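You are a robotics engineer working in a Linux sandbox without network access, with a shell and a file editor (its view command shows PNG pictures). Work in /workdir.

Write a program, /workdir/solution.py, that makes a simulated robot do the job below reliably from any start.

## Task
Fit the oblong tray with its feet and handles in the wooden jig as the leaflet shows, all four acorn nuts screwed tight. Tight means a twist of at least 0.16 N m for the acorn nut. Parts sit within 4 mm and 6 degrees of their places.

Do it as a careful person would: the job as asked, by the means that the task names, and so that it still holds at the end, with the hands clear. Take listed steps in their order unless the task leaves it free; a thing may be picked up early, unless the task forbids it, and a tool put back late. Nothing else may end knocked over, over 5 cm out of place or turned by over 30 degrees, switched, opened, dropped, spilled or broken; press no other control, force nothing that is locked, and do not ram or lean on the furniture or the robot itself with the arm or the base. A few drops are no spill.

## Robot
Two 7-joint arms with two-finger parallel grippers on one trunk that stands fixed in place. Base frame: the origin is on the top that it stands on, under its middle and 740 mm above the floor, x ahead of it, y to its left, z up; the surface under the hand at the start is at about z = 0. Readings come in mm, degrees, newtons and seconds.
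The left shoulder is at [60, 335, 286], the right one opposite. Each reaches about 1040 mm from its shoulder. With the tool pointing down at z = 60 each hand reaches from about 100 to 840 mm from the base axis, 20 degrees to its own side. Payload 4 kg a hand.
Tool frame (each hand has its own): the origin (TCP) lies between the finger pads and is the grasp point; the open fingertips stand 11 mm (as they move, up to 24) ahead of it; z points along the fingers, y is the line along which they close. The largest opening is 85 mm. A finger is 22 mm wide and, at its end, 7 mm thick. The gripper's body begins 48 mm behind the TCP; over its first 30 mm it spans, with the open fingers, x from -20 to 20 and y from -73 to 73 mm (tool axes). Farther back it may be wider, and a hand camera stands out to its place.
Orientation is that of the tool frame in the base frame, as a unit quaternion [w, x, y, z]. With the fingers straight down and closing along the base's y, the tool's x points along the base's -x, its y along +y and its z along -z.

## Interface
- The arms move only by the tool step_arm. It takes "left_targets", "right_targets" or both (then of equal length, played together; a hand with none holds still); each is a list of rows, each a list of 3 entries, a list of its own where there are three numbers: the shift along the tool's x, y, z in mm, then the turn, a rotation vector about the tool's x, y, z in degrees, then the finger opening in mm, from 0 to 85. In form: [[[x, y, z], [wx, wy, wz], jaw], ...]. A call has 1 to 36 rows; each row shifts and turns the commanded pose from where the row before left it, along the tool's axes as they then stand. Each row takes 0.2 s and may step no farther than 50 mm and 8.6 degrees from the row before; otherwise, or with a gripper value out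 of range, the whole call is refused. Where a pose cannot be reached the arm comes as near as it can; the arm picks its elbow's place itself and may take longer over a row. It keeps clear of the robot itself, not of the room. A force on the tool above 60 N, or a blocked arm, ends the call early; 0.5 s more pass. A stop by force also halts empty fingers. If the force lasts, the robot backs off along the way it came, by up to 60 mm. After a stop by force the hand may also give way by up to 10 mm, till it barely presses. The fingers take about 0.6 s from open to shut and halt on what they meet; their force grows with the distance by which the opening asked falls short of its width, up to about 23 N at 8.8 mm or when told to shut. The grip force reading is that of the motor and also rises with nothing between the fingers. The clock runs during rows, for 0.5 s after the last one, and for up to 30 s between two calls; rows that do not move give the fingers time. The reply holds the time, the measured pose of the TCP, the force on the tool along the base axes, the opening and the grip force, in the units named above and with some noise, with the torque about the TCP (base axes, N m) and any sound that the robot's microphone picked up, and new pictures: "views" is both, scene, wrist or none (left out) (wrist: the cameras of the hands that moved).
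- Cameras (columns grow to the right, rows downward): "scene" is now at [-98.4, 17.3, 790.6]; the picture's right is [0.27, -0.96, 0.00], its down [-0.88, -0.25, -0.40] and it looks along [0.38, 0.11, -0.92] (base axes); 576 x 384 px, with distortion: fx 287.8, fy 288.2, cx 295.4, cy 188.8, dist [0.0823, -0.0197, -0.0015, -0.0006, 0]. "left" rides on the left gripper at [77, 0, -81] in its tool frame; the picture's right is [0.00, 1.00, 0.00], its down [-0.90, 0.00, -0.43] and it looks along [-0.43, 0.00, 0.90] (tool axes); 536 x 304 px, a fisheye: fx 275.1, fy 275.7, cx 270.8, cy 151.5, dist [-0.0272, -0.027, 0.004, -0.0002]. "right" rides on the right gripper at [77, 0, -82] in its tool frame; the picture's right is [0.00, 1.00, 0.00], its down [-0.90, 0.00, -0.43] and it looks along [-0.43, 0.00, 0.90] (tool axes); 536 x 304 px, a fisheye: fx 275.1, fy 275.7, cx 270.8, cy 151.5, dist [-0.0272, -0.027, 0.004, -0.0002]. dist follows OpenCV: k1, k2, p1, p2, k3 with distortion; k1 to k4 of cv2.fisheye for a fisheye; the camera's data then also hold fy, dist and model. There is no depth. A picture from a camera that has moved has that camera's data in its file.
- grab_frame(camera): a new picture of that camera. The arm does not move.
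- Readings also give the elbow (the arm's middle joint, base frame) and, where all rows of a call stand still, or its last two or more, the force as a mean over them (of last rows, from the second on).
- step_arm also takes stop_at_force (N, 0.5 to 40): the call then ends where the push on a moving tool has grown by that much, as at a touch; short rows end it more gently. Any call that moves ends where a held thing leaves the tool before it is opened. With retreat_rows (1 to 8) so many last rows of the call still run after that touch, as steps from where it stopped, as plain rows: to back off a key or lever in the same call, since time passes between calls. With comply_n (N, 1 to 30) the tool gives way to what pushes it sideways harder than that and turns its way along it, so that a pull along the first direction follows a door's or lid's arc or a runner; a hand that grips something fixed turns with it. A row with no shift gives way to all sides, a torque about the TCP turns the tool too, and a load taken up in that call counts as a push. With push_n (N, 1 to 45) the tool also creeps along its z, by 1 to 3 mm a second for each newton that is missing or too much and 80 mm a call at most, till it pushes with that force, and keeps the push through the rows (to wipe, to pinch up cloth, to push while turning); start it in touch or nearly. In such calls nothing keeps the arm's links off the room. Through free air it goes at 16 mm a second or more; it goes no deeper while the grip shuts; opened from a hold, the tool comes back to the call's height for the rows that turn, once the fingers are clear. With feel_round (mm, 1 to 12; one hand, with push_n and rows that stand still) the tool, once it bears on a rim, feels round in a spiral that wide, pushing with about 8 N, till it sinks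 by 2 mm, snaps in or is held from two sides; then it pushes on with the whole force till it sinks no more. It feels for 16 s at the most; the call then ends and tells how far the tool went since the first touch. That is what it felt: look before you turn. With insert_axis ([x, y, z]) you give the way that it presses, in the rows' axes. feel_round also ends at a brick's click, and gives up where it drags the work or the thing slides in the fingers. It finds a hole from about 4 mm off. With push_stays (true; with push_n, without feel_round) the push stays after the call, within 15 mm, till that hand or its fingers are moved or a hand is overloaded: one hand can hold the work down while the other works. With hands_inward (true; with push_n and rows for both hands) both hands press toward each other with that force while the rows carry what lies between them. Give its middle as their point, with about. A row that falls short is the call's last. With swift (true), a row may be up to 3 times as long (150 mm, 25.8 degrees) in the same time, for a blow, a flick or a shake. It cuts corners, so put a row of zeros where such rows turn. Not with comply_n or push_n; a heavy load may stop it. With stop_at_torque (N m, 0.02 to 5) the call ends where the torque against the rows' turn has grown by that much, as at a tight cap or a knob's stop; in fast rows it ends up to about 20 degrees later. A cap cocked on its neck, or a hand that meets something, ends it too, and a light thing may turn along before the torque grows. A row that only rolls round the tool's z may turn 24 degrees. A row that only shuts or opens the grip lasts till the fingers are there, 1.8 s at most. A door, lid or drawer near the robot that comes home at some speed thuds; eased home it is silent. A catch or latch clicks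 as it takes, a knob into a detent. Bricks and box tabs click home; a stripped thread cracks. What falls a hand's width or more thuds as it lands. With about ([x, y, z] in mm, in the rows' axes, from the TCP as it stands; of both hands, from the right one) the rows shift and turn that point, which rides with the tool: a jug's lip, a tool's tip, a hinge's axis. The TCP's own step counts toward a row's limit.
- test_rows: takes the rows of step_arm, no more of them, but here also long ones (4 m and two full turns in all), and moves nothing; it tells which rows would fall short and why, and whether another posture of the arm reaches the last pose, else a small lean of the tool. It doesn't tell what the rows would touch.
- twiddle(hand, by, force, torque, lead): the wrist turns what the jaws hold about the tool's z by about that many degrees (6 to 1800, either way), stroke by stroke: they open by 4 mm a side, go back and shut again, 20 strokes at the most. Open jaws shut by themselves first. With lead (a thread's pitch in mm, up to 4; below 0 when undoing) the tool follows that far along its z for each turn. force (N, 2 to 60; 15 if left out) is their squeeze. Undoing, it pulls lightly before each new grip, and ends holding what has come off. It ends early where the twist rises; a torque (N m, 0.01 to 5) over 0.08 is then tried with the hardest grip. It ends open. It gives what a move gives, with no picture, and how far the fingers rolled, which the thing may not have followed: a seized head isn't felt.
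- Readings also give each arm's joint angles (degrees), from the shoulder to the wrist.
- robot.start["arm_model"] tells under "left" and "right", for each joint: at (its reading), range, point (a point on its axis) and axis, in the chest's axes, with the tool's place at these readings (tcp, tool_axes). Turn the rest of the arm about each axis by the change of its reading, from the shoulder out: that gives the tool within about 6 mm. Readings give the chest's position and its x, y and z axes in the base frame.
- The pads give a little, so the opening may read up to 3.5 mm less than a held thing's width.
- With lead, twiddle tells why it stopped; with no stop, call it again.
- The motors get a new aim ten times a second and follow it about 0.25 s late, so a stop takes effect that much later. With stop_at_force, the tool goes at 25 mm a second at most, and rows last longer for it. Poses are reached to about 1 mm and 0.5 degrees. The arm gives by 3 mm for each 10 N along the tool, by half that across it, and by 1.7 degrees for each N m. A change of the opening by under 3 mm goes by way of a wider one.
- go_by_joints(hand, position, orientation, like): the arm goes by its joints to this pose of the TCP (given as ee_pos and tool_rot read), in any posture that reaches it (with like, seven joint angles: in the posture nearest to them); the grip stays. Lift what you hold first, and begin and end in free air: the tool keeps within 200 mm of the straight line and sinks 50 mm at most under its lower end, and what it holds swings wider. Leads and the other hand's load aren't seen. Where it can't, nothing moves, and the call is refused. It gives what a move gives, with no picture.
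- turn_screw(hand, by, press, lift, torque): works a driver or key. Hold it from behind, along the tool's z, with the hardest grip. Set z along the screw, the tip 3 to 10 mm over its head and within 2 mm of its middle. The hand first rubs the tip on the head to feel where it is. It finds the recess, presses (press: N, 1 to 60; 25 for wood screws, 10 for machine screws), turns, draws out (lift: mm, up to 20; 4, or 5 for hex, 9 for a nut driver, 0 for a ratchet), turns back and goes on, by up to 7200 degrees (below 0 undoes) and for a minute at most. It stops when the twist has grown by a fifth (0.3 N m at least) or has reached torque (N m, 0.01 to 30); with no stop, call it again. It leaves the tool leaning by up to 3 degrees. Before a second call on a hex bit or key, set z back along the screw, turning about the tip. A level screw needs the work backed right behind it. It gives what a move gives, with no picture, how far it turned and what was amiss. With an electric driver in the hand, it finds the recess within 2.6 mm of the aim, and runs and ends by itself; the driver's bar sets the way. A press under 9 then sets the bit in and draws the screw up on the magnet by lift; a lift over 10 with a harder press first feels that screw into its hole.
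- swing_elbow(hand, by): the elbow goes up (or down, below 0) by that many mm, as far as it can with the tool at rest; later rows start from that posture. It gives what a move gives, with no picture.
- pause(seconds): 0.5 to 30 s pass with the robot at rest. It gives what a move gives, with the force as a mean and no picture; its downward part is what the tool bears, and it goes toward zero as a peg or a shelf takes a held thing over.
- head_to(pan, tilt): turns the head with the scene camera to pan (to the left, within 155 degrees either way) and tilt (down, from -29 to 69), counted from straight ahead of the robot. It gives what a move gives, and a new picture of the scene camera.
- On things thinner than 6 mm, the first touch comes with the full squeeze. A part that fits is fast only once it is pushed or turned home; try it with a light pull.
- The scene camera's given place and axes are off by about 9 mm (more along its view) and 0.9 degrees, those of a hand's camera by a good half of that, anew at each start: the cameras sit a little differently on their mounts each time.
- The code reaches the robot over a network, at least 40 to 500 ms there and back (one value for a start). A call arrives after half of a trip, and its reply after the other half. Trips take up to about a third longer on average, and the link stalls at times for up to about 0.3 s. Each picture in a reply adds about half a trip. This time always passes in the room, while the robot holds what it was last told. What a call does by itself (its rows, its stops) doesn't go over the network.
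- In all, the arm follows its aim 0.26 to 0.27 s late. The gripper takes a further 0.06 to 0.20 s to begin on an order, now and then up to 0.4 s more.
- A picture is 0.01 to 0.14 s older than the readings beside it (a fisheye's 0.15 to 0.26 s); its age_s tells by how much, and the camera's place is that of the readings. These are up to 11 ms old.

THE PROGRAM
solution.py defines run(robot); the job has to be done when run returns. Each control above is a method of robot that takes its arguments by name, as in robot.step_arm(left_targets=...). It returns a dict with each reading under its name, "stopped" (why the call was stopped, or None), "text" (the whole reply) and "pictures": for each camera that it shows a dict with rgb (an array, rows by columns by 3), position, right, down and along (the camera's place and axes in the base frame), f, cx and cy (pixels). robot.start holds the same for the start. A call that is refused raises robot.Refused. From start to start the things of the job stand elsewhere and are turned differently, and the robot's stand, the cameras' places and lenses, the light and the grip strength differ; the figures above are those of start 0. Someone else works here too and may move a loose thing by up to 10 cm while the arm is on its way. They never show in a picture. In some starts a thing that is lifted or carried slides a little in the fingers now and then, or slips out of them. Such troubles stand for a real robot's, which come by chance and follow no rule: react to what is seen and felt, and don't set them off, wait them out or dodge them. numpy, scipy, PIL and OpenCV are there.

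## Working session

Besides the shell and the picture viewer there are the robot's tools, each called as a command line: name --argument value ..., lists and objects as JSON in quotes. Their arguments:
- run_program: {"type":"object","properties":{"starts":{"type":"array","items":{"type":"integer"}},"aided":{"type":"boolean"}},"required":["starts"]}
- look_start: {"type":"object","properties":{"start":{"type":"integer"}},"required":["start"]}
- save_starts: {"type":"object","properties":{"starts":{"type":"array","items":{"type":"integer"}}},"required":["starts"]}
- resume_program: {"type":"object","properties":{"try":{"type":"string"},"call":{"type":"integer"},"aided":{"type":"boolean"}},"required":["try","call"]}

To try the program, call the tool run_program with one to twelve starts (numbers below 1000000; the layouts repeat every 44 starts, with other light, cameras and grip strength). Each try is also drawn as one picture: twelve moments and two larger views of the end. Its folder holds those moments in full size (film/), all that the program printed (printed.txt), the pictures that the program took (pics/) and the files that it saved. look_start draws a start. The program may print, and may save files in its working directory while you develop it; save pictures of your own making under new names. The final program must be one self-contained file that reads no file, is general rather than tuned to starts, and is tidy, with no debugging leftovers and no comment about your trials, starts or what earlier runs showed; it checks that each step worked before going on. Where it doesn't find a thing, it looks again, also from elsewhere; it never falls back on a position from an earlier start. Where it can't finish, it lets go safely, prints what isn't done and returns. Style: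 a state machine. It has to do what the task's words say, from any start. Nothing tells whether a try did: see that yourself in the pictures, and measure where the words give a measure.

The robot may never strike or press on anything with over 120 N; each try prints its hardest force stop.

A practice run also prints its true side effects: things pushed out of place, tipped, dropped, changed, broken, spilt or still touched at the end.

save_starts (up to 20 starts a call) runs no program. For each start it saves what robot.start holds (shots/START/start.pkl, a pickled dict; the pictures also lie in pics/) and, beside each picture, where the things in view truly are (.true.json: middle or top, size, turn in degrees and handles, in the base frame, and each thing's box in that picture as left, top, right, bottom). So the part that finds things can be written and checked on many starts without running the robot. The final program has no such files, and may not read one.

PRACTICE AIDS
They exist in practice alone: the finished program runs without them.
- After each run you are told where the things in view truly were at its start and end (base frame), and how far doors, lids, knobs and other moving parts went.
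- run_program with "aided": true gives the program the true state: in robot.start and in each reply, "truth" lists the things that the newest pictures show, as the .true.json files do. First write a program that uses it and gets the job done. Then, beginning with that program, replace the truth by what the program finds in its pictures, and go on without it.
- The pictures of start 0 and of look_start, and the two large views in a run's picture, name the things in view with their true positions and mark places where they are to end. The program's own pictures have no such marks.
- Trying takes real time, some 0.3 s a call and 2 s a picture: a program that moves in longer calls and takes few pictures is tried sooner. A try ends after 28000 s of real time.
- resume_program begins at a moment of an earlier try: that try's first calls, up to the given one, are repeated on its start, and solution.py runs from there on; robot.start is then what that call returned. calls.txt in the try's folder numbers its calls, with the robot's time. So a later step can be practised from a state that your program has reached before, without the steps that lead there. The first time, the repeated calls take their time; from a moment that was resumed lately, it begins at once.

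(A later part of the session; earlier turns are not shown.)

```bash
cd /workdir; cat src/k_spot.py; cat build.py; cat dev/x_rescue.py; cat dev/x_slip2.py; cat tmp/d1.py; cat dev/load.py
```

```text
# ---------------------------------------------------------------- spotting the small parts

# How each part can rest on a level surface: the slope of its axis, and the height of its origin.
RESTS = {'foot': ((0, 0), (90, 11.4)), 'nut': ((0, 0), (89, 11.6), (119, 19.2)), 'handle': ((0, 0), (95.5, 10.2))}
SLOPES = {'foot': (0, 35, 62, 90, 120), 'nut': (0, 45, 89, 119), 'handle': (0, 40, 70, 95.5, 120)}


def resting(kind, slope, height, yaw):
    """A part's pose on a level surface, with its middle over the origin."""
    pose = upright(0, 0, height, yaw) @ turn(y=slope)
    return shift(*carry(pose, middle(kind)) * (-1, -1, 0)) @ pose


def yaws_of(kind, slope):
    """Turns about the upright that are close enough together for a fit to start from."""
    if slope:
        return range(0, 360, {'foot': 24, 'nut': 45, 'handle': 12}[kind])
    return {'foot': (0, 30, 60), 'nut': (0,), 'handle': range(0, 180, 10)}[kind]


def outline_pixels(lens, kind, pose):
    pixels = lens.project(carry(pose, np.vstack(SHAPES[kind])))
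    return np.split(pixels, np.cumsum([len(piece) for piece in SHAPES[kind]])[:-1])


def paint(pieces, size):
    image = np.zeros(size, np.uint8)
    for pixels in pieces:
        cv2.fillConvexPoly(image, cv2.convexHull(np.round(pixels * 8).astype(np.int32)), 1, shift=3)
    return image


def shadow(lens, thing, margin):
    """The pixels that a thing covers, with a margin round them."""
    image = paint(outline_pixels(lens, thing.kind, thing.pose), (lens.height, lens.width))
    return cv2.dilate(image, np.ones((2 * margin + 1, 2 * margin + 1))) > 0


def evidence_of(view, bench):
    """For each pixel: 1 where it shows a loose part, -1 where it doesn't, 0 where the view can't tell."""
    lens, size = view.lens, view.clear.shape
    rays = lens.rays(np.stack(np.meshgrid(np.arange(1, size[1], 3), np.arange(1, size[0], 3)), -1))

    def hits(z):
        return place(lens.pose) + rays * ((z - lens.pose[2, 3]) / np.minimum(rays[..., 2:], -1e-3))

    def grown(mask):
        mask = cv2.dilate(mask.astype(np.uint8), np.ones((3, 3)))
        return cv2.resize(mask, size[::-1], interpolation=cv2.INTER_NEAREST) > 0

    blind = (plan_value(bench.top, hits(10)) < 8) | behind_leaflet(bench.leaflet, place(lens.pose), hits(0))
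    on_jig = bench.over_jig(hits(0)) | bench.over_jig(hits(JIG_TOP))
    on_tray = np.zeros_like(on_jig)
    for tray in bench.parts('tray'):
        floor, band, rim = (tray_radius(tray.pose, hits(tray.pose[2, 3] + z)) for z in (0, 12, 23))
        on_tray |= (floor < 0.93) | (rim < 1.03)
        blind |= ((band < 0.96) | (rim < 1.02)) & ((band > 0.93) | (rim > 0.97))     # the rim's band is of brass too
    plain = 2 * np.maximum(view.contrast('part'), view.likeness('speck') * (not lens.fisheye)) - 1
    unclear = np.maximum(view.likeness('glare'), view.likeness('brass') * grown(on_tray))
    strict = np.maximum(2 * view.likeness('bare brass') - 1, unclear - 1)
    evidence = np.where(grown(on_jig | on_tray), strict, plain) * (view.clear & ~grown(blind))
    for slot in bench.slots:
        if slot.filled and slot.kind != 'tray':
            evidence[shadow(lens, slot, 3) & ~grown(on_tray & (slot.kind == 'foot'))] = 0
    return evidence.astype(np.float32)


def unclaimed(evidence, lens, bench):
    """The evidence without that of the parts that are sure."""
    evidence = evidence.copy()
    for part in bench.small_parts():
        if part.sure:
            evidence[shadow(lens, part, 2)] = 0
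    return evidence


def patches_of(evidence):
    return cv2.morphologyEx((evidence > 0).astype(np.uint8), cv2.MORPH_CLOSE, np.ones((3, 3)))


def agreement(evidence, lens, kind, pose):
    """How much evidence a part's silhouette covers, and what share of it can be seen."""
    covered = evidence[paint(outline_pixels(lens, kind, pose), evidence.shape) > 0]
    area = max(len(covered), 1)
    return covered.sum() - 0.1 * np.count_nonzero(covered == 0), covered.sum() / area, np.count_nonzero(covered) / area


class Blob:
    """A patch of a view's evidence, at a scale at which silhouettes are quickly tried on it."""

    def __init__(self, view, evidence, mask):
        self.lens, self.centre = view.lens, vec(columns.mean(), rows.mean())
        self.zoom = 0.7 / view.sharpness(self.lens.on_level(self.centre, 15))
        self.corner = vec(columns.min(), rows.min()) - 100 / self.zoom
        self.size = (vec(np.ptp(columns), np.ptp(rows)) * self.zoom + 200).astype(int)
        own = np.where(cv2.dilate(mask.astype(np.uint8), np.ones((5, 5))) > 0, evidence, np.minimum(evidence, 0))
        self.patch = cv2.warpAffine(own, np.c_[np.eye(2), -self.corner] * self.zoom, tuple(self.size)) - 0.08

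    def cover(self, kind, pose):
        """How much of the evidence a silhouette covers where it fits best, and the pixel of the part's middle there."""
        pieces = [pixels * self.zoom for pixels in outline_pixels(self.lens, kind, pose)]
        low, high = np.vstack(pieces).min(0), np.vstack(pieces).max(0)
        template = paint([pixels - low for pixels in pieces], np.minimum(high - low + 2, self.size)[::-1].astype(int))
        _, gain, _, where = cv2.minMaxLoc(cv2.matchTemplate(self.patch, template.astype(np.float32), cv2.TM_CCORR))
        return gain, self.lens.project(carry(pose, middle(kind))) + self.corner + (where - low) / self.zoom


def guesses(blob, bench):
    """For each kind, standing and lying, the pose on a level surface whose silhouette covers most of a blob."""
    levels = {0.0, JIG_TOP, *(tray.pose[2, 3] + TRAY_FLOOR for tray in bench.parts('tray'))}
    for (kind, rests), level in itertools.product(RESTS.items(), levels):
        for rest in rests[:2]:
            poses = [resting(kind, *rest, yaw) for yaw in yaws_of(kind, rest[0])]
            height = level + carry(poses[0], middle(kind))[2]
            spot = blob.lens.on_level(blob.centre, height)
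            if level in bench.level(spot + box((-12, 12), (-12, 12), (0,))):
                gain, pixel, pose = max(((*blob.cover(kind, shift(*spot[:2], level) @ pose), pose) for pose in poses),
                                        key=lambda guess: guess[0])
                yield gain, kind, shift(*blob.lens.on_level(pixel, height)[:2], level) @ pose


def identify(view, bench, evidence, blob):
    """The part that explains most of a blob, or None; one that stands is the likelier.

    Its quality runs from about 0.2 for a glimpse to over 1 for a close look.
    """
    options = sorted(((gain * (1 if tilt_of(pose) < 45 else 0.8), kind, pose)
                      for gain, kind, pose in guesses(Blob(view, evidence, blob), bench)), key=lambda guess: -guess[0])
    best, most = None, 0
    for gain, kind, pose in options[:4]:
        if gain > max(40, 0.6 * options[0][0]):
            sharpness = view.sharpness(place(pose))
            found = fit(kind, pose, [view], FLAT * (1, 1, 1, 1, 1, 3), (2 + 3 * sharpness, 3, 2, 1.5))
            gain, purity, seen = agreement(evidence, view.lens, kind, found.pose)
            gain *= (1 + found.match) * (1 if tilt_of(pose) < 45 else 0.8)
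            rests = abs(bench.level(carry(found.pose, middle(kind))) - underside(kind, pose)) < 5
            if gain > most and rests and purity > 0.4 * seen and found.match > 0.4:
                best, most = Thing(kind, found.pose, min(sharpness, 1.4) * found.match * seen * found.seen), gain
    return best


def spot(view, bench, evidence, wanted):
    """The parts that the view shows where wanted(point) holds; brass that fits no shape is a faint hint."""
    evidence, open_blobs, sightings = evidence.copy(), patches_of(evidence), []
    for _ in range(30):
        count, labels, statistics, centres = cv2.connectedComponentsWithStats(open_blobs)
        points = view.lens.on_level(centres[1:], 15) if count > 1 else []
        areas = [area / view.sharpness(point) ** 2 * wanted(point) for area, point in zip(statistics[1:, 4], points)]
        if max(areas, default=0) < 110:
            break
        blob, point = labels == 1 + np.argmax(areas), points[np.argmax(areas)]
        sighting = identify(view, bench, evidence, blob)
        if sighting:
            sightings.append(sighting)
            explained = shadow(view.lens, sighting, 1)
            evidence[explained] = 0
            blob = explained if np.any(blob & explained) else blob
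        elif view.lens.fisheye and max(areas) * view.likeness('bare brass')[blob].mean() > 90:
            level = float(bench.level(point))
            sightings.append(Thing('nut', shift(*view.lens.on_level(view.lens.project(point), level + 15)[:2], level)))
        open_blobs[blob] = 0
        if sighting and view.lens.fisheye:
            open_blobs = cv2.morphologyEx(open_blobs, cv2.MORPH_OPEN, np.ones((2, 2)))
    return sightings


def overlap(one, other):
    """Whether two parts claim the same room."""
    first, second = (carry_balls(part.pose, part_balls(part.kind)) for part in (one, other))
    return np.min(cdist(first[:, :2], second[:, :2]) - first[:, 3:] - second[:, 3]) < -6


def notice(view, bench, wanted):
    """Brings the bench's small loose parts up to date with a view; once things may have fallen, it only gives hints."""
    evidence = evidence_of(view, bench)
    for hint in [part for part in bench.small_parts() if not part.sure and wanted(place(part.pose))]:
        _, purity, seen = agreement(evidence, view.lens, hint.kind, hint.pose)
        pixel = view.lens.project(hint.centre)
        if seen > 0.6 and purity < -0.5 * seen and np.all((pixel > 8) & (pixel < vec(*evidence.shape[::-1]) - 8)):
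            bench.loose.remove(hint)
    for sighting in spot(view, bench, evidence if bench.untouched else unclaimed(evidence, view.lens, bench), wanted):
        rivals = [part for part in bench.small_parts() if overlap(part, sighting)]
        if all(sighting.quality > min(0.7, part.quality) and (bench.untouched or not part.sure) for part in rivals):
            kept = min(rivals, key=lambda part: apart(part.pose, sighting.pose), default=sighting)
            kept.kind, kept.pose, kept.quality = sighting.kind, sighting.pose, sighting.quality
            kept.sure = bench.untouched and kept.quality >= WELL_SEEN and not kept.astray
            bench.loose = [part for part in bench.loose if part not in rivals] + [kept]


# ---------------------------------------------------------------- making out a part from several sides

def blob_near(view, evidence, point):
    """The largest blob of evidence round a point, or None."""
    _, labels, statistics, centres = cv2.connectedComponentsWithStats(patches_of(evidence))
    scale = view.sharpness(point)
    distances = np.linalg.norm(centres - view.lens.project(point), axis=1) / scale
    areas = statistics[:, 4] / scale ** 2 * ramp(distances, 60, 15)
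    areas[0] = 0
    return Blob(view, evidence, labels == areas.argmax()) if areas.max() > 80 else None


def crossing(blobs, pixels, near):
    """The point that comes nearest to the rays through a pixel of each blob's view."""
    rays = [blob.lens.rays(pixel) for blob, pixel in zip(blobs, pixels)]
    normals = [np.eye(3) - np.outer(ray, ray) for ray in rays]
    pulls = [normal @ place(blob.lens.pose) for normal, blob in zip(normals, blobs)]
    return np.linalg.solve(sum(normals) + 1e-3 * np.eye(3), sum(pulls) + 1e-3 * near)


def rough_poses(blobs, point):
    """The kinds and poses whose silhouettes cover most of the blobs."""
    centre, options = crossing(blobs, [blob.centre for blob in blobs], point), []
    for kind, slopes in SLOPES.items():
        for slope, yaw in ((slope, yaw) for slope in slopes for yaw in yaws_of(kind, slope)):
            pose = turn(z=yaw) @ turn(y=slope) @ shift(*-middle(kind))
            gains, pixels = zip(*[blob.cover(kind, shift(*centre) @ pose) for blob in blobs])
            options.append((sum(gains), kind, shift(*crossing(blobs, pixels, point)) @ pose))
    options.sort(key=lambda option: -option[0])
    return [(kind, pose) for gain, kind, pose in options[:12] if gain >= 0.85 * options[0][0]]


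def at_rest(views, bench, kind, found):
    """A fitted pose, brought flat onto the surface under it if it stands on the table or the views allow that."""
    centre, axis = carry(found.pose, middle(kind)), found.pose[:3, 2]
    slope, height = min(RESTS[kind], key=lambda rest: abs(rest[0] - tilt_of(found.pose)))
    yaw = np.degrees(np.arctan2(axis[1], axis[0])) if slope else yaw_of(found.pose)
    pose = shift(*centre[:2], float(bench.level(centre))) @ resting(kind, slope, height, yaw)
    sinks = abs(carry(pose, middle(kind))[2] - centre[2])
    if abs(slope - tilt_of(found.pose)) < (22 if kind == 'nut' else 12) and sinks < 4.5:
        flat = fit(kind, pose, views, FLAT, (3, 2, 1.5))
        if flat.match > found.match - 0.12 or not Thing(kind, pose).astray:
            return flat.pose
    return found.pose


def examine(views, bench, point):
    """The small part near a point, however it lies; None if the views show none."""
    evidences = [unclaimed(evidence_of(view, bench), view.lens, bench) for view in views]
    blobs = [blob for blob in map(blob_near, views, evidences, itertools.repeat(point)) if blob]
    resting_poses = sorted((guess for blob in blobs for guess in guesses(blob, bench)), key=lambda guess: -guess[0])
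    best, most = None, 0
    for kind, pose in [guess[1:] for guess in resting_poses[:4]] + (rough_poses(blobs, point) if blobs[1:] else []):
        found = fit(kind, pose, views, (5, 5, 5, 15, 15, 15), (5, 3, 2, 1.5, 1.5))
        gains, purities, _ = zip(*[agreement(evidence, view.lens, kind, found.pose)
                                   for evidence, view in zip(evidences, views)])
        gain = sum(gain / view.sharpness(point) ** 2 for gain, view in zip(gains, views)) * (found.snug + 0.3)
        likely = found.match > 0.65 - 0.05 * len(views) and max(purities) > 0.15
        if likely and gain > most and -5 < underside(kind, found.pose) < CLUTTER:
            best, most = (kind, found), gain
    return best and Thing(best[0], at_rest(views, bench, *best), best[1].match)


def examine_tray(views, pose):
    """The tray, which lies about at that pose, on the table or on top of something; None if the views don't show it."""
    starts = [pose]
    for view in views:
        found, eye = search(view, 'tray', cells_near(place(pose), 170)), place(view.lens.pose)
        starts += [shift(*(eye - place(found.pose)) * z / eye[2]) @ found.pose for z in (0, 25, 50) if found]
    found = max((fit('tray', start, views, (20, 20, 20, 6, 6, 6), (24, 16, 10, 6, 4, 3, 2, 1.5)) for start in starts),
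                key=lambda found: found.match)
    pose = found.pose
    if abs(pose[2, 3]) < 6 and tilt_of(pose) < 3:
        pose = fit('tray', upright(*place(pose)[:2], 0, yaw_of(pose)), views, FLAT, (8, 5, 3, 2, 1.5)).pose
    return Thing('tray', pose, found.match) if found.match > 0.45 else None


def relocate(view, part):
    """The pose of a part that should be where it was last seen; None if the view shows that it isn't there."""
    if part.kind == 'tray':
        found = fit('tray', part.pose, [view], FLAT, (24, 16, 10, 6, 4, 3, 2, 1.5))
        distance, angle = gap(found.pose, part.pose)
        return part.pose if found.match > 0.35 and distance < 10 and angle < 4 else None
    if part.astray:
        found = fit(part.kind, part.pose, [view], (2, 2, 2, 3, 3, 3))
        return part.pose if found.match > 0.5 and gap(found.pose, part.pose)[0] < 5 or found.seen < 0.2 else None
    starts = [shift(x, y) @ part.pose @ turn(z=yaw) for x, y in ((0, 0), (3, 0), (-3, 0), (0, 3), (0, -3))
              for yaw in ((0, 30, -30) if part.kind == 'foot' else (0,))]
    found = max((fit(part.kind, start, [view], FLAT * (1, 1, 1, 1, 1, 3), (7, 4, 2, 1.5)) for start in starts),
                key=lambda found: found.snug)
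    if found.seen < 0.2:
        return part.pose
    pose = found.pose if part.kind != 'nut' else upright(*place(found.pose), yaw_of(part.pose))
    return pose if found.match > 0.6 else None
"""build.py final | dev [extra python] | resume RUNDIR CALL [extra python]"""
import glob, sys, base64, shutil, time, os
src = ''.join(open(f).read() for f in sorted(glob.glob('/workdir/src/[a-z]_*.py')))
mode = sys.argv[1]
if mode != 'final':
    src += open('/workdir/dev/wrap.py').read()
    extra = sys.argv[2:]
    if mode == 'resume':
        f = sorted(glob.glob(f'/workdir/runs/{extra[0]}/state_{int(extra[1]):04d}_*'), key=os.path.getmtime)[0]; print(f)
        src += f"\n_RESUME = {base64.b64encode(open(f,'rb').read())!r}\n_RESUME_CALL = {int(extra[1])}\n"; extra = extra[2:]
    for e in extra: src += '\n' + (open(e).read() if e.endswith('.py') else e) + '\n'
compile(src, 'solution.py', 'exec'); open('/workdir/solution.py', 'w').write(src)
shutil.copytree('/workdir/src', f'/workdir/bak/src_{time.strftime("%d_%H%M%S")}')
print(len(src.splitlines()), 'lines')
# practice harness: force the makeshift holds
_R = dict(n=0)
_take1 = Job.take_on
def _take2(self, part, slot):
    rng = _H['rng'] or np.random.default_rng(1)
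    if part.kind != 'tray' and not part.set_aside and _R['n'] < 4 and (part.astray or rng.random() < 0.12):
        fams = list(makeshift_holds(part)); fam = fams[int(rng.random() < 0.65) if part.fallen else 0]
        places = self.motion.free_places(part.kind, part.centre, [part]); self.bench.doubt = -8
        t = self.motion.plan(part, [fam], places @ as_it_lies(part.kind, part.pose))
        if t:
            _R['n'] += 1; pk = part.pose @ t.grasp
            print(f"HARNESS rescue {part.kind} {_ps(part.pose)} w{t.holds.width} cost {t.cost:.1f} z {pk[:3, 2].round(2)} goal {_ps(t.goal)}")
            self.task = Task(part, None, t, self.rig.arms[SIDES.index(t.side)]); return True
        self.bench.doubt = 0
    return _take1(self, part, slot)
Job.take_on = _take2
# practice harness: let go of carried parts at random moments, to test the recovery
_H = dict(rng=None, n=0)
_travel0 = Motion.travel
def _travel(self, arm, end, jaw=None):
    if _H['rng'] is None: _H['rng'] = np.random.default_rng(int(abs(self.bench.jig[0, 3]) * 1000) % 9973)
    rng = _H['rng']
    if arm.load and _S['state'] == 'carry' and _S['job'].task.slot and _H['n'] < 3 and rng.random() < {'tray': 0.0, 'foot': 0.2, 'handle': 0.4, 'nut': 0.3}[arm.load.kind]:
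        way = next((w for w, _ in itertools.islice(self.space(arm, as_it_is=True).ways(arm.joints, arm.aim, end, arm.width, arm.load), 4) if arm.manages(w)), None)
        if way:
            _H['n'] += 1; n = len(way); k = int(rng.integers(max(1, n - 4), n + 1) if rng.random() < 0.6 else rng.integers(1, n + 1))
            arm.play(way[:k]); kind = arm.load.kind; at = arm.tool @ arm.load.pose
            arm.grip(arm.width + (25 if kind == 'tray' else 10)); self.rig.call('pause', seconds=1.5); arm.grip(0)
            print(f'HARNESS drop {kind} at {_ps(at)} row {k}/{n} width {arm.width}')
            if not arm.holding: raise Mishap(f'the {kind} has slipped out of the fingers')
    return _travel0(self, arm, end, jaw)
Motion.travel = _travel
exec(open('dev/load.py').read())
import glob
class FakeRobot:
    class Refused(Exception): pass
def restore(f):
    k=state(f); r=FakeRobot(); r.start={**k['reading'],'pictures':{}}; r.test_rows=lambda **a:{}
    job=Job(r); job.bench,job.rig.cameras,job.stage=k['bench'],k['cameras'],k['stage']; job.motion=Motion(job.rig,job.bench); job.motion.looks=k['looks']
    for a,v in zip(job.rig.arms,k['arms']): vars(a).update(v)
    if k['task']: job.task=Task(**{**k['task'],'arm':k['task']['arm'] and job.rig.arms[SIDES.index(k['task']['arm'])]})
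    job.motion.rest=lambda arm:None
    return job
import glob as _g, sys as _s, pickle, json, time
_s.path.insert(0,'/workdir/tmp')
from mont import mont
for _f in sorted(_g.glob('/workdir/src/[a-z]_*.py')): exec(compile(open(_f).read(),_f,'exec'))
np.set_printoptions(precision=2,suppress=True,linewidth=200)
def start(s): return pickle.load(open(f'/workdir/shots/{s}/start.pkl','rb'))
def snap(r,n):
    d=pickle.load(open(_g.glob(f'/workdir/runs/{r:03d}*/snap_{n:03d}_*')[0],'rb')); return d
def truth(s):
    out=[]
    for c in('scene','left','right'):
        for t in json.load(open(f'/workdir/shots/{s}/pics/000_{c}.true.json'))['things']:
            if not any(t['name']==o['name'] and np.allclose(t['centre'],o['centre'],atol=3) for o in out): out.append(t)
    return out
def tool_of(r,side):
    q=r[side+'_tool_rot']; T=shift(*r[side+'_ee_pos']); T[:3,:3]=Rotation.from_quat([*q[1:],q[0]]).as_matrix(); return T
MOUNT0={'left':vec(3.54,-12.16,-10.15,-0.49,-0.5,0.04),'right':vec(-0.75,-0.72,0.02,-0.27,0,-0.26),'scene':vec(1.96,-0.7,8,-0.26,0.17,0.1)}
_cams={}
def cams(s):
    if s not in _cams:
        st=start(s); _cams[s]={c:Camera(table_colour(st['pictures'][c]),MOUNT0[c].copy() if s==0 else np.zeros(6)) for c in('scene','left','right')}
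    return _cams[s]
def mkview(pic,r,name,cam):
    B=[TRUNK]; blocks=[]
    for side in SIDES:
        T=tool_of(r,side); w=min(85,max(0,r[side+'_gripper_width']))
        if side==name: blocks=[carry(T,b) for b in finger_blocks(w)]
        else: B.append(carry_balls(T,hand_balls(round(w))))
        B.append(link_balls(side,vec(*r[side+'_elbow']),wrist_of(T)))
    return View(pic,cam,np.vstack(B),blocks)
def startview(s,name):
    st=start(s); return mkview(st['pictures'][name],st,name,cams(s)[name])
def snapview(r,n):
    d=snap(r,n); p=d['pic']
    name='scene' if p['model']!='fisheye' else min(SIDES,key=lambda s:np.linalg.norm(vec(*d['last'][s+'_ee_pos'])-p['position']))
    v=mkview(p,d['last'],name,cams(0)[name]); v.tool=tool_of(d['last'],name) if name!='scene' else None; v.truth=d.get('truth'); v.last=d['last']
    return v
def draw(view,items,k=2,crop=None,reach=1.5):
    im=cv2.resize((255*np.clip(view.picture['rgb']/255.,0,1)**0.75).astype(np.uint8)[...,::-1],None,fx=k,fy=k,interpolation=cv2.INTER_CUBIC)
    for kind,pose in items:
        P,_=edge_points(kind,pose,view.lens)
        for u in view.lens.project(carry(pose,P)): cv2.circle(im,tuple(np.round((u+.5)*k-.5).astype(int)),1 if k>3 else 0,(255,0,0),-1)
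        if reach:
            for u in Edges(view,kind,pose,reach).pixels: cv2.circle(im,tuple(np.round((u+.5)*k-.5).astype(int)),1 if k>3 else 0,(0,255,0),-1)
    if crop:
        c=view.lens.project(carry(items[0][1],middle(items[0][0])))*k
        im=cv2.getRectSubPix(im,crop,(float(round(c[0])),float(round(c[1]))))
    return im
def tpose(t):
    """true pose of an upright thing"""
    return upright(*t['centre'][:2],t['foot_top_z'][0],t['yaw'])
KIND={'tray foot':'foot','oblong tray':'tray','tray handle':'handle','acorn nut':'nut','leaflet':'leaflet'}
def ps(P): return f"{place(P).round(2)} yaw {yaw_of(P):.2f} tilt {tilt_of(P):.2f}"
def home(side): return shift(300, 305 * OUTWARD[side], 830) @ turn(y=-35) @ turn(z=180) @ DOWN @ shift(z=HAND)
def parked(side):
    T=home(side); return np.vstack([carry_balls(T,hand_balls(40)),link_balls(side,posture(side,T)[1],wrist_of(T))])
def truebench(s,L=None):
    L=L or pickle.load(open('/workdir/dev/layouts.pkl','rb')); l=L[s]; T=truth(s)
    tray=[tpose(t) for t in T if 'oblong' in t['name']][0]
    lf=[tpose(t) for t in T if 'leaflet' in t['name']][0]
    jig=l.get('cjig')
    if jig is None: jig=shift(*(place(tray)-place(l['tray']))*(0.8,0.8,0))@l['jig']
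    b=Bench(l['top'],jig,lf,l.get('cwall',l['wall']@shift(y=10)))
    b.loose=[Thing(KIND[t['name']],tpose(t),1.0,True) for t in T if KIND.get(t['name']) in SEAT_HEIGHT]; b.slots=slots_of(jig)
    return b
import zlib
def look(run,n,final_mount=True):
    D=sorted(_g.glob(f'/workdir/runs/{run}*'),key=len)[0]; d=pickle.loads(zlib.decompress(open(f'{D}/look_{n:03d}.pkl','rb').read()))
    d['pic']['rgb']=cv2.imdecode(d['pic']['rgb'],1); mount=d['mount']
    if final_mount and not mount.any():
        st=sorted(_g.glob(f'{D}/state_*'))
        if st: mount=state(st[0])['cameras'][d['name']].mount
    v=mkview(d['pic'],d['last'],d['name'],Camera(d['wood'],mount)); v.d=d; v.truth=d['truth']; v.number=n
    if d['name']!='scene': v.tool=tool_of(d['last'],d['name'])
    if d['bench']:
        B=d['bench']; v.bench=Bench(B['top'].astype(float),B['jig'],B['leaflet'],B['wall'],[Thing(*p) for p in B['loose']],slots_of(B['jig']))
        for s,f in zip(v.bench.slots,B['filled']): s.filled=f
        v.bench.untouched=B.get('untouched',False)
    return v
class _U(pickle.Unpickler):
    def persistent_load(self,n): return globals()[n]
def state(f):
    import io; return _U(io.BytesIO(zlib.decompress(open(f,'rb').read()))).load()
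```

```bash
cd /workdir; cat src/e_fit.py; cat dev/wrap.py; cat tmp/sub.py; cat tmp/lg.sh
```

```text
# ---------------------------------------------------------------- fitting a thing's edges to pictures

def ring(points):
    """The segments of a closed line."""
    return np.stack([points, np.roll(points, -1, 0)], 1)


def square(x, y, half_x, half_y, z):
    return box((x - half_x, x + half_x), (y - half_y, y + half_y), (z,))[[0, 1, 3, 2]]


# Edges other than the silhouette; seen from above, the thing lies to their right.
CREASES = {
    'jig': np.vstack([ring(square(0, 0, *JIG_HALF, JIG_EDGE))]
                     + [ring(square(x, y, POCKET_HALF, POCKET_HALF, JIG_EDGE - 0.5)[::-1]) for x, y in STUDS]),
    'holes': np.vstack([ring(lathe([(3.7, 1.5)], 16) + (x, y, 0)) for x, y in STUDS]),
    'leaflet': ring(sheet_points((-210, 210), (0, 265))[[0, 1, 3, 2]]),
}


def silhouette(kind, pose, eye):
    """The outline of each convex piece as seen from the eye: its corners, and its walls of sight."""
    eye = carry(inverse(pose), eye)
    ahead = unit(middle(kind) - eye)
    across = unit(np.cross(ahead, (0.3, 0.4, 0.1)))
    axes = np.stack([across, np.cross(ahead, across)], 1)
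    outlines = []
    for piece in SHAPES[kind]:
        flat = (piece - eye) @ axes / np.maximum((piece - eye) @ ahead, 1.0)[:, None]
        corners = piece[cv2.convexHull(flat.astype(np.float32), returnPoints=False)[:, 0]]
        outlines.append((corners, unit(np.cross(corners - eye, np.roll(corners, -1, 0) - eye))))
    return eye, outlines


def edge_points(kind, pose, lens):
    """Points along the edges that the lens sees, in the thing's frame, and the edges' directions."""
    if kind in CREASES:
        segments, outlines = CREASES[kind], []
    else:
        eye, outlines = silhouette(kind, pose, place(lens.pose))
        segments = np.vstack([ring(corners) for corners, _ in outlines])
    ends = lens.project(carry(pose, segments))
    run = np.r_[0, np.cumsum(np.linalg.norm(ends[:, 1] - ends[:, 0], axis=1))]
    spots = np.interp(np.linspace(0, run[-1], int(np.clip(run[-1] / 2, 30, 260)) + 2)[1:-1], run, np.arange(len(run)))
    first, last = np.swapaxes(segments[spots.astype(int)], 0, 1)
    points, directions = first + (last - first) * (spots % 1)[:, None], unit(last - first)
    shown = np.ones(len(points), bool)
    for _, walls in outlines:
        shown &= np.min((points - eye) @ walls.T, 1) < 0.05
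    return points[shown], directions[shown]


class Edges:
    """Where a view shows the edges of a thing that is about at the given pose, looked for within `reach` pixels."""

    def __init__(self, view, kind, pose, reach):
        self.view = view
        points, directions = edge_points(kind, pose, view.lens)
        pixels = view.lens.project(carry(pose, points))
        along = unit(view.lens.project(carry(pose, points + 0.1 * directions)) - pixels)
        outward = np.c_[along[:, 1], -along[:, 0]]
        offsets = np.arange(-reach - 2, reach + 2.1, 0.5)
        lines = (pixels[:, None] + outward[:, None] * offsets[:, None]).astype(np.float32)

        def across(image):
            return cv2.remap(image, lines[..., 0], lines[..., 1], cv2.INTER_CUBIC)

        inside = across(view.contrast(kind))
        clear = across(view.clear.astype(np.float32)) > 0.9
        fall = (inside[:, :-8] + inside[:, 2:-6] - inside[:, 6:-2] - inside[:, 8:]) / 2
        fall *= clear[:, 1:-7] & clear[:, 7:-1]
        colours = across(view.smooth)
        slope = np.linalg.norm(colours[:, 3:-5] - colours[:, 5:-3], axis=-1)
        offsets = offsets[4:-4]
        rough = np.argmax(fall * (1 - 0.3 * np.abs(offsets) / reach), 1)
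        near = np.abs(offsets - offsets[rough, None]) < 1.1
        rows, best = np.arange(len(points)), np.clip(np.argmax(slope * near, 1), 1, len(offsets) - 2)
        before, peak, after = (slope[rows, best + k] for k in (-1, 0, 1))
        curve = np.minimum(before - 2 * peak + after, -1e-6)
        found = offsets[best] + np.clip(0.25 * (before - after) / curve, -0.5, 0.5)
        both_sides = len(offsets) // 2 + np.array([1, 7])
        in_view = clear[:, both_sides].all(1) & (across(view.washed_out)[:, both_sides].min(1) < 0.5)
        good = in_view & (fall[rows, rough] > 0.15)
        self.points, self.outward = points[good], outward[good]
        self.pixels = (pixels + outward * found[:, None])[good]
        self.expected, self.total = np.count_nonzero(in_view), len(points)

    def misfit(self, pose):
        return np.sum((self.view.lens.project(carry(pose, self.points)) - self.pixels) * self.outward, 1)


def settle(measure, slack, reaches):
    """The numbers that bring a model's edges onto those seen; `slack` is how far each may be from zero.

    measure(numbers, reach) looks for the edges and returns their misfit as a function of the numbers.
    """
    numbers, free = np.zeros(len(slack)), np.flatnonzero(slack)
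    stiffness = np.diag(1 / np.asarray(slack, float)[free] ** 2)
    for reach in reaches:
        misfit = measure(numbers, reach)
        errors = misfit(numbers)
        slopes = np.stack([(misfit(numbers + 0.05 * np.eye(len(slack))[k]) - errors) / 0.05 for k in free], 1)
        step = np.zeros(len(free))
        for scale in reach * vec(1, 0.6, 0.4, 0.25, 0.25):
            weighted = slopes.T / (1 + ((errors + slopes @ step) / scale) ** 2)
            step = -np.linalg.solve(weighted @ slopes + stiffness, weighted @ errors + stiffness @ numbers[free])
        numbers[free] += step
    return numbers


@dataclass
class Fit:
    pose: np.ndarray
    match: float    # the share of the edges in view that the pictures bear out
    seen: float     # the share of all edges that are in view
    snug: float     # like the match, but each edge counts for more the nearer it is


def fit(kind, pose, views, slack, reaches=(5, 3, 2, 1.5), axes=np.eye(4)):
    """Refines a pose by a twist about the thing's middle, on the given axes."""
    pivot = shift(*carry(pose, middle(kind)))
    pivot[:3, :3] = axes[:3, :3]

    def moved(twist):
        return pivot @ shift(*twist[:3]) @ turn(*twist[3:]) @ inverse(pivot) @ pose

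    def measure(twist, reach):
        edges[:] = [Edges(view, kind, moved(twist), reach) for view in views]
        return misfit

    def misfit(twist):
        return np.concatenate([seen.misfit(moved(twist)) for seen in edges])

    edges = []
    twist = settle(measure, slack, reaches)
    expected = sum(seen.expected for seen in edges)
    errors = np.abs(misfit(twist))
    return Fit(moved(twist), match=np.count_nonzero(errors < 1) / max(expected, 1),
               seen=expected / sum(seen.total for seen in edges),
               snug=np.sum(1 / (1 + (errors / 0.5) ** 2)) / max(expected, 1))


def calibrate(jig, views):
    """Refines the jig's pose and the mounts of the views' cameras together; returns the pose and each view's match."""
    cameras = list({id(view.camera): view.camera for view in views}.values())
    mounts = np.array([camera.mount for camera in cameras])

    def apply(numbers):
        for camera, mount in zip(cameras, mounts + numbers[3:].reshape(-1, 6)):
            camera.mount = mount
        for view in views:
            view.refocus()
        return nudged(jig, vec(*numbers[:2], 0, 0, 0, numbers[2]))

    def measure(numbers, reach):
        pose = apply(numbers)
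        edges[:] = [Edges(view, 'jig', pose, reach) for view in views]
        return misfit

    def misfit(numbers):
        pose = apply(numbers)
        return np.concatenate([seen.misfit(pose) for seen in edges])

    edges = []
    slack = np.r_[30, 30, 5, [4, 4, 4, 0.4, 0.4, 0.4] * len(cameras)]
    pose = apply(settle(measure, slack, (22, 16, 10, 6, 3, 2, 1.5, 1.5)))
    return pose, [np.count_nonzero(np.abs(seen.misfit(pose)) < 1) / max(seen.expected, 1) for seen in edges]


# ================================================================ development wrapper
import pickle as _pk, time as _tm, traceback as _tb, base64 as _b64, zlib as _zl, builtins as _bi
np.set_printoptions(precision=1, suppress=True, linewidth=200)
_LOG = open('log.txt', 'w')
def print(*a, **k):
    _bi.print(*a, file=_LOG, flush=True)
    if not str(a[0]).startswith(('  ', '[')): _bi.print(f"@{_S['job'].rig.reading['time']:.0f}s #{_S['calls']}" if _S['job'] else '', *a)
_S = dict(calls=0, looks=0, state='', truth=None, job=None)
_KIND = {'tray foot': 'foot', 'oblong tray': 'tray', 'tray handle': 'handle', 'acorn nut': 'nut', 'leaflet': 'leaflet'}
def _ps(P): return f"({P[0,3]:.1f} {P[1,3]:.1f} {P[2,3]:.1f} y{yaw_of(P):.1f} t{tilt_of(P):.1f})"
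def _true(kind, pose):
    c = carry(pose, middle(kind)); T = [t for t in (_S['truth'] or []) if _KIND.get(t['name']) == kind]
    if not T: return ''
    t = min(T, key=lambda t: np.linalg.norm(vec(*t['centre']) - c)); e = c - t['centre']
    return f" err[{e[0]:.1f} {e[1]:.1f} {e[2]:.1f} y{wrapped(yaw_of(pose) - t['yaw'], dict(SYMMETRY, leaflet=360)[kind]) * (kind != 'nut'):.1f} T{t['tilt']} z{t['foot_top_z'][0]:.0f}]"
_call0 = Rig.call
def _call(self, control, **a):
    _S['calls'] += 1
    r = _call0(self, control, **a)
    if r.get('truth') and control == 'grab_frame': _S['truth'] = r['truth']
    odd = {k: v for k, v in r.items() if not k.startswith(('left_', 'right_', 'chest', 'stopped')) and k not in ('taken', 'text', 'time', 'truth', 'pictures', 'head pan, tilt', 'arm_model') and 'joints allow' not in k and 'so far' not in k}
    if control == 'test_rows': odd = {k: v for k, v in odd.items() if 'fall short' in k}
    if r.get('stopped') and not ('stop_at_force' in a and 'changed by as much' in r['stopped']): odd['STOP'] = r['stopped']
    if odd: print(f"      #{_S['calls']} {control}", str(odd)[:330])
    if control == 'swing_elbow': print('      swing', a, 'now off', np.linalg.norm(posture(a['hand'], self.arms[SIDES.index(a['hand'])].tool)[1] - r[a['hand'] + '_elbow']).round())
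    return r
Rig.call = _call
_look0 = Rig.look
def _look(self, name):
    v = _look0(self, name); j = _S['job']
    pic = dict(v.picture); pic['rgb'] = cv2.imencode('.png', pic['rgb'])[1]
    b = j.bench
    d = dict(pic=pic, name=name, last={k: x for k, x in self.reading.items() if k not in ('pictures', 'arm_model', 'text', 'truth')}, truth=_S['truth'], state=_S['state'],
             wood=v.camera.wood, mount=v.camera.mount, call=_S['calls'], load={a.side: (a.load.kind, a.load.pose) for a in self.arms if a.load},
             bench=b and dict(top=b.top.astype(np.float16), jig=b.jig, leaflet=b.leaflet, wall=b.wall, loose=[(p.kind, p.pose, p.quality, p.sure) for p in b.loose], filled=[s.filled for s in b.slots], untouched=b.untouched))
    open(f"look_{_S['looks']:03d}.pkl", 'wb').write(_zl.compress(_pk.dumps(d), 1)); v.number = _S['looks']; _S['looks'] += 1
    return v
Rig.look = _look
_fit0 = fit
def fit(kind, pose, views, *a, **k):
    f = _fit0(kind, pose, views, *a, **k)
    import sys; who = sys._getframe(1).f_code.co_name
    if who not in ('identify', '<genexpr>', 'examine'):
        print(f"      fit {who} L{getattr(views[0], 'number', '')} {kind} {_ps(f.pose)} m{f.match:.2f} s{f.seen:.2f} d{twist_between(pose, f.pose)}" + (_true('tray' if kind == 'holes' else kind, f.pose) if kind != 'jig' else ''))
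    return f
_cal0 = calibrate
def calibrate(jig, views):
    p, m = _cal0(jig, views); print('      calibrate', _ps(jig), '->', _ps(p), np.round(np.array(m) * 100).astype(int), {k: c.mount.round(2).tolist() for k, c in _S['job'].rig.cameras.items()}); return p, m
_spot0 = spot
def spot(view, *a):
    S = _spot0(view, *a)
    if _S['state'] != 'measure_jig' or not view.lens.fisheye:
        print(f"      spot L{getattr(view, 'number', '')}", ' | '.join(f"{s.kind}{'-lying' if s.fallen else ''} q{s.quality:.2f} ({s.pose[0,3]:.0f} {s.pose[1,3]:.0f} {s.pose[2,3]:.0f})" + _true(s.kind, s.pose) for s in S))
    return S
_ex0, _ext0, _rel0 = examine, examine_tray, relocate
def _show(t): return f"{t.kind} {_ps(t.pose)} q{t.quality:.2f}" + _true(t.kind, t.pose) if t else 'NONE'
def examine(views, bench, point):
    t = _ex0(views, bench, point); print(f"      examine L{[v.number for v in views]} at {point.round()} -> {_show(t)}"); return t
def examine_tray(views, pose):
    t = _ext0(views, pose); print(f"      examine_tray L{[v.number for v in views]} -> {_show(t)}"); return t
def relocate(view, part):
    p = _rel0(view, part); print(f"      relocate L{view.number} {part.kind} was{_true(part.kind, part.pose)} -> " + ('NONE' if p is None else _ps(p) + _true(part.kind, p))); return p
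_glide0 = Arm.glide
def _glide(self, end, step=20.0, **o):
    r = _glide0(self, end, step, **o); j = _S['job']
    if 'stop_at_force' in o and _S['state'] == 'gauge': print(f"      gauge {carry(inverse(j.task.slot.pose), carry(self.tool, (0, 0, TIP)))} {r}"[:60])
    if 'stop_at_force' in o and self.load and j.task.transfer and (r or step < 2):
        print(f"      lowered: off goal {twist_between(j.task.transfer.goal, self.tool @ self.load.pose)} F{self.read('force')} w{self.width} {'touch' if r else 'free'}")
    return r
Arm.glide = _glide
_play0 = Arm.play
def _play(self, poses, jaws=None, **o):
    r = _play0(self, poses, jaws, **o)
    if _S['state'] == 'run_down' and self.jaw == 0: print(f"      stroke T{self.read('wrist_torque')} F{self.read('force')} w{self.width} g{self.read('gripper_force')}")
    return r
Arm.play = _play
_take0 = Job.take_on
def _take(self, part, slot):
    r = _take0(self, part, slot); t = self.task and self.task.transfer
    print(f"      plan {part.kind} {_ps(part.pose)} q{part.quality:.2f} -> {slot and slot.name}: " + (f"{t.side}{' RESCUE w%.0f'%t.holds.width if self.bench.doubt else ''} cost {t.cost:.1f} skew {t.skew:.1f} goal {_ps(t.goal)}" if r else 'NONE'))
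    return r
Job.take_on = _take
def _state(name):
    f = getattr(Job, name)
    def g(self):
        _S['state'] = name
        print(f"[{self.rig.reading['time']:.0f}s #{_S['calls']} cpu{_tm.process_time():.0f}] {name}", flush=True)
        if self.bench and self.bench.slots:
            keep = dict(bench=self.bench, cameras=self.rig.cameras, stage=self.stage, state=name, looks=self.motion.looks, more=dict(upset=self.upset, studied=self.studied), tried=self.motion.tried, task=self.task and {**vars(self.task), 'arm': self.task.arm and self.task.arm.side},
                        arms=[{k: v for k, v in vars(a).items() if k != 'rig'} for a in self.rig.arms], reading={k: x for k, x in self.rig.reading.items() if k not in ('pictures', 'arm_model', 'text', 'truth')})
            open(f"state_{_S['calls']:04d}_{name}.pkl", 'wb').write(_zl.compress(_dumps(keep), 1))
        if _STOP(self, name): return None
        if name in ('seat', 'set_down') and self.task.arm.load and self.rig.robot.start.get('truth') is not None and self.task.arm.load.kind != 'tray':
            a = self.task.arm; self.rig.look(a.side); print('      HELD', a.load.kind, _true(a.load.kind, a.tool @ a.load.pose), 'w', a.width, a.load.width)
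        r = f(self)
        if name == 'take_stock' and r == self.choose:
            for p in self.bench.loose: print(f"      stock {p.kind} {_ps(p.pose)} q{p.quality:.2f} {'sure' if p.sure else ''}")
        if name == 'measure_jig':
            for p in self.bench.loose: print(f"      loose {p.kind} {_ps(p.pose)} q{p.quality:.2f} {'sure' if p.sure else ''}")
            print('      leaflet', _ps(self.bench.leaflet), 'wall', _ps(self.bench.wall))
        return r
    setattr(Job, name, g)
class _P(_pk.Pickler):
    def persistent_id(self, o): return o.__name__ if isinstance(o, type) and o.__name__ in ('Bench', 'Thing', 'Slot', 'Load', 'Transfer', 'Camera', 'Stroke', 'Holds') else None
class _U(_pk.Unpickler):
    def persistent_load(self, n): return globals()[n]
def _dumps(o):
    import io; f = io.BytesIO(); _P(f).dump(o); return f.getvalue()
for _n in 'survey measure_jig take_stock study put_away choose approach grasp carry line_up_tray seat release set_down inspect reach_nut run_down tighten gauge recover'.split(): _state(_n)
def _STOP(job, name): return False
_RESUME = None
def run(robot):
    if _RESUME:
        import io; k = _U(io.BytesIO(_zl.decompress(_b64.b64decode(_RESUME)))).load(); _S['calls'] = _RESUME_CALL
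        robot.start = {**k['reading'], **robot.start, 'pictures': {}}
    job = _S['job'] = Job(robot)
    if _RESUME:
        job.bench, job.rig.cameras, job.stage = k['bench'], k['cameras'], k['stage']; job.motion = Motion(job.rig, job.bench); job.motion.looks, job.motion.tried = k['looks'], k['tried']; vars(job).update(k['more'])
        for a, v in zip(job.rig.arms, k['arms']): vars(a).update(v)
        if k['task']: job.task = Task(**{**k['task'], 'arm': k['task']['arm'] and job.rig.arms[SIDES.index(k['task']['arm'])]})
        job.survey = getattr(job, k['state'])
    try: job.run()
    except Exception: print('CRASH', _tb.format_exc())
    print(f"END {job.rig.reading['time']:.0f}s calls {_S['calls']} looks {_S['looks']} cpu {_tm.process_time():.0f} mishaps {job.mishaps}")
def sub(f,a,b):
    f='/workdir/src/'+f if not f.startswith(('dev/','tmp/')) else '/workdir/'+f
    s=open(f).read(); assert s.count(a)==1,(f,s.count(a),a); open(f,'w').write(s.replace(a,b))
def between(f,a,z,b):
    f='/workdir/src/'+f if not f.startswith(('dev/','tmp/')) else '/workdir/'+f
    s=open(f).read(); assert s.count(a)==1,(f,s.count(a),a); i=s.index(a); j=s.index(z,i+1) if z else len(s); open(f,'w').write(s[:i]+b+s[j:])
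#!/bin/bash
# lg.sh RUN FROM TO : log lines between sim times
awk -v a=$2 -v b=$3 '/^\[[0-9]+s/{t=substr($1,2)+0} t>=a && t<=b' /workdir/runs/$1/log.txt | sed -E "s/, 'hardest press[^}]*so far': '[0-9]+ N'//; s/, 'stops so far': [0-9]+//" | grep -v "^ *#[0-9]* [a-z_]* {'\(hardest press of base, trunk or arm so far': '[0-9]* N'\|stops so far': [0-9]*\)}$" | grep -v "swing {" | cut -c1-${4:-250}
```

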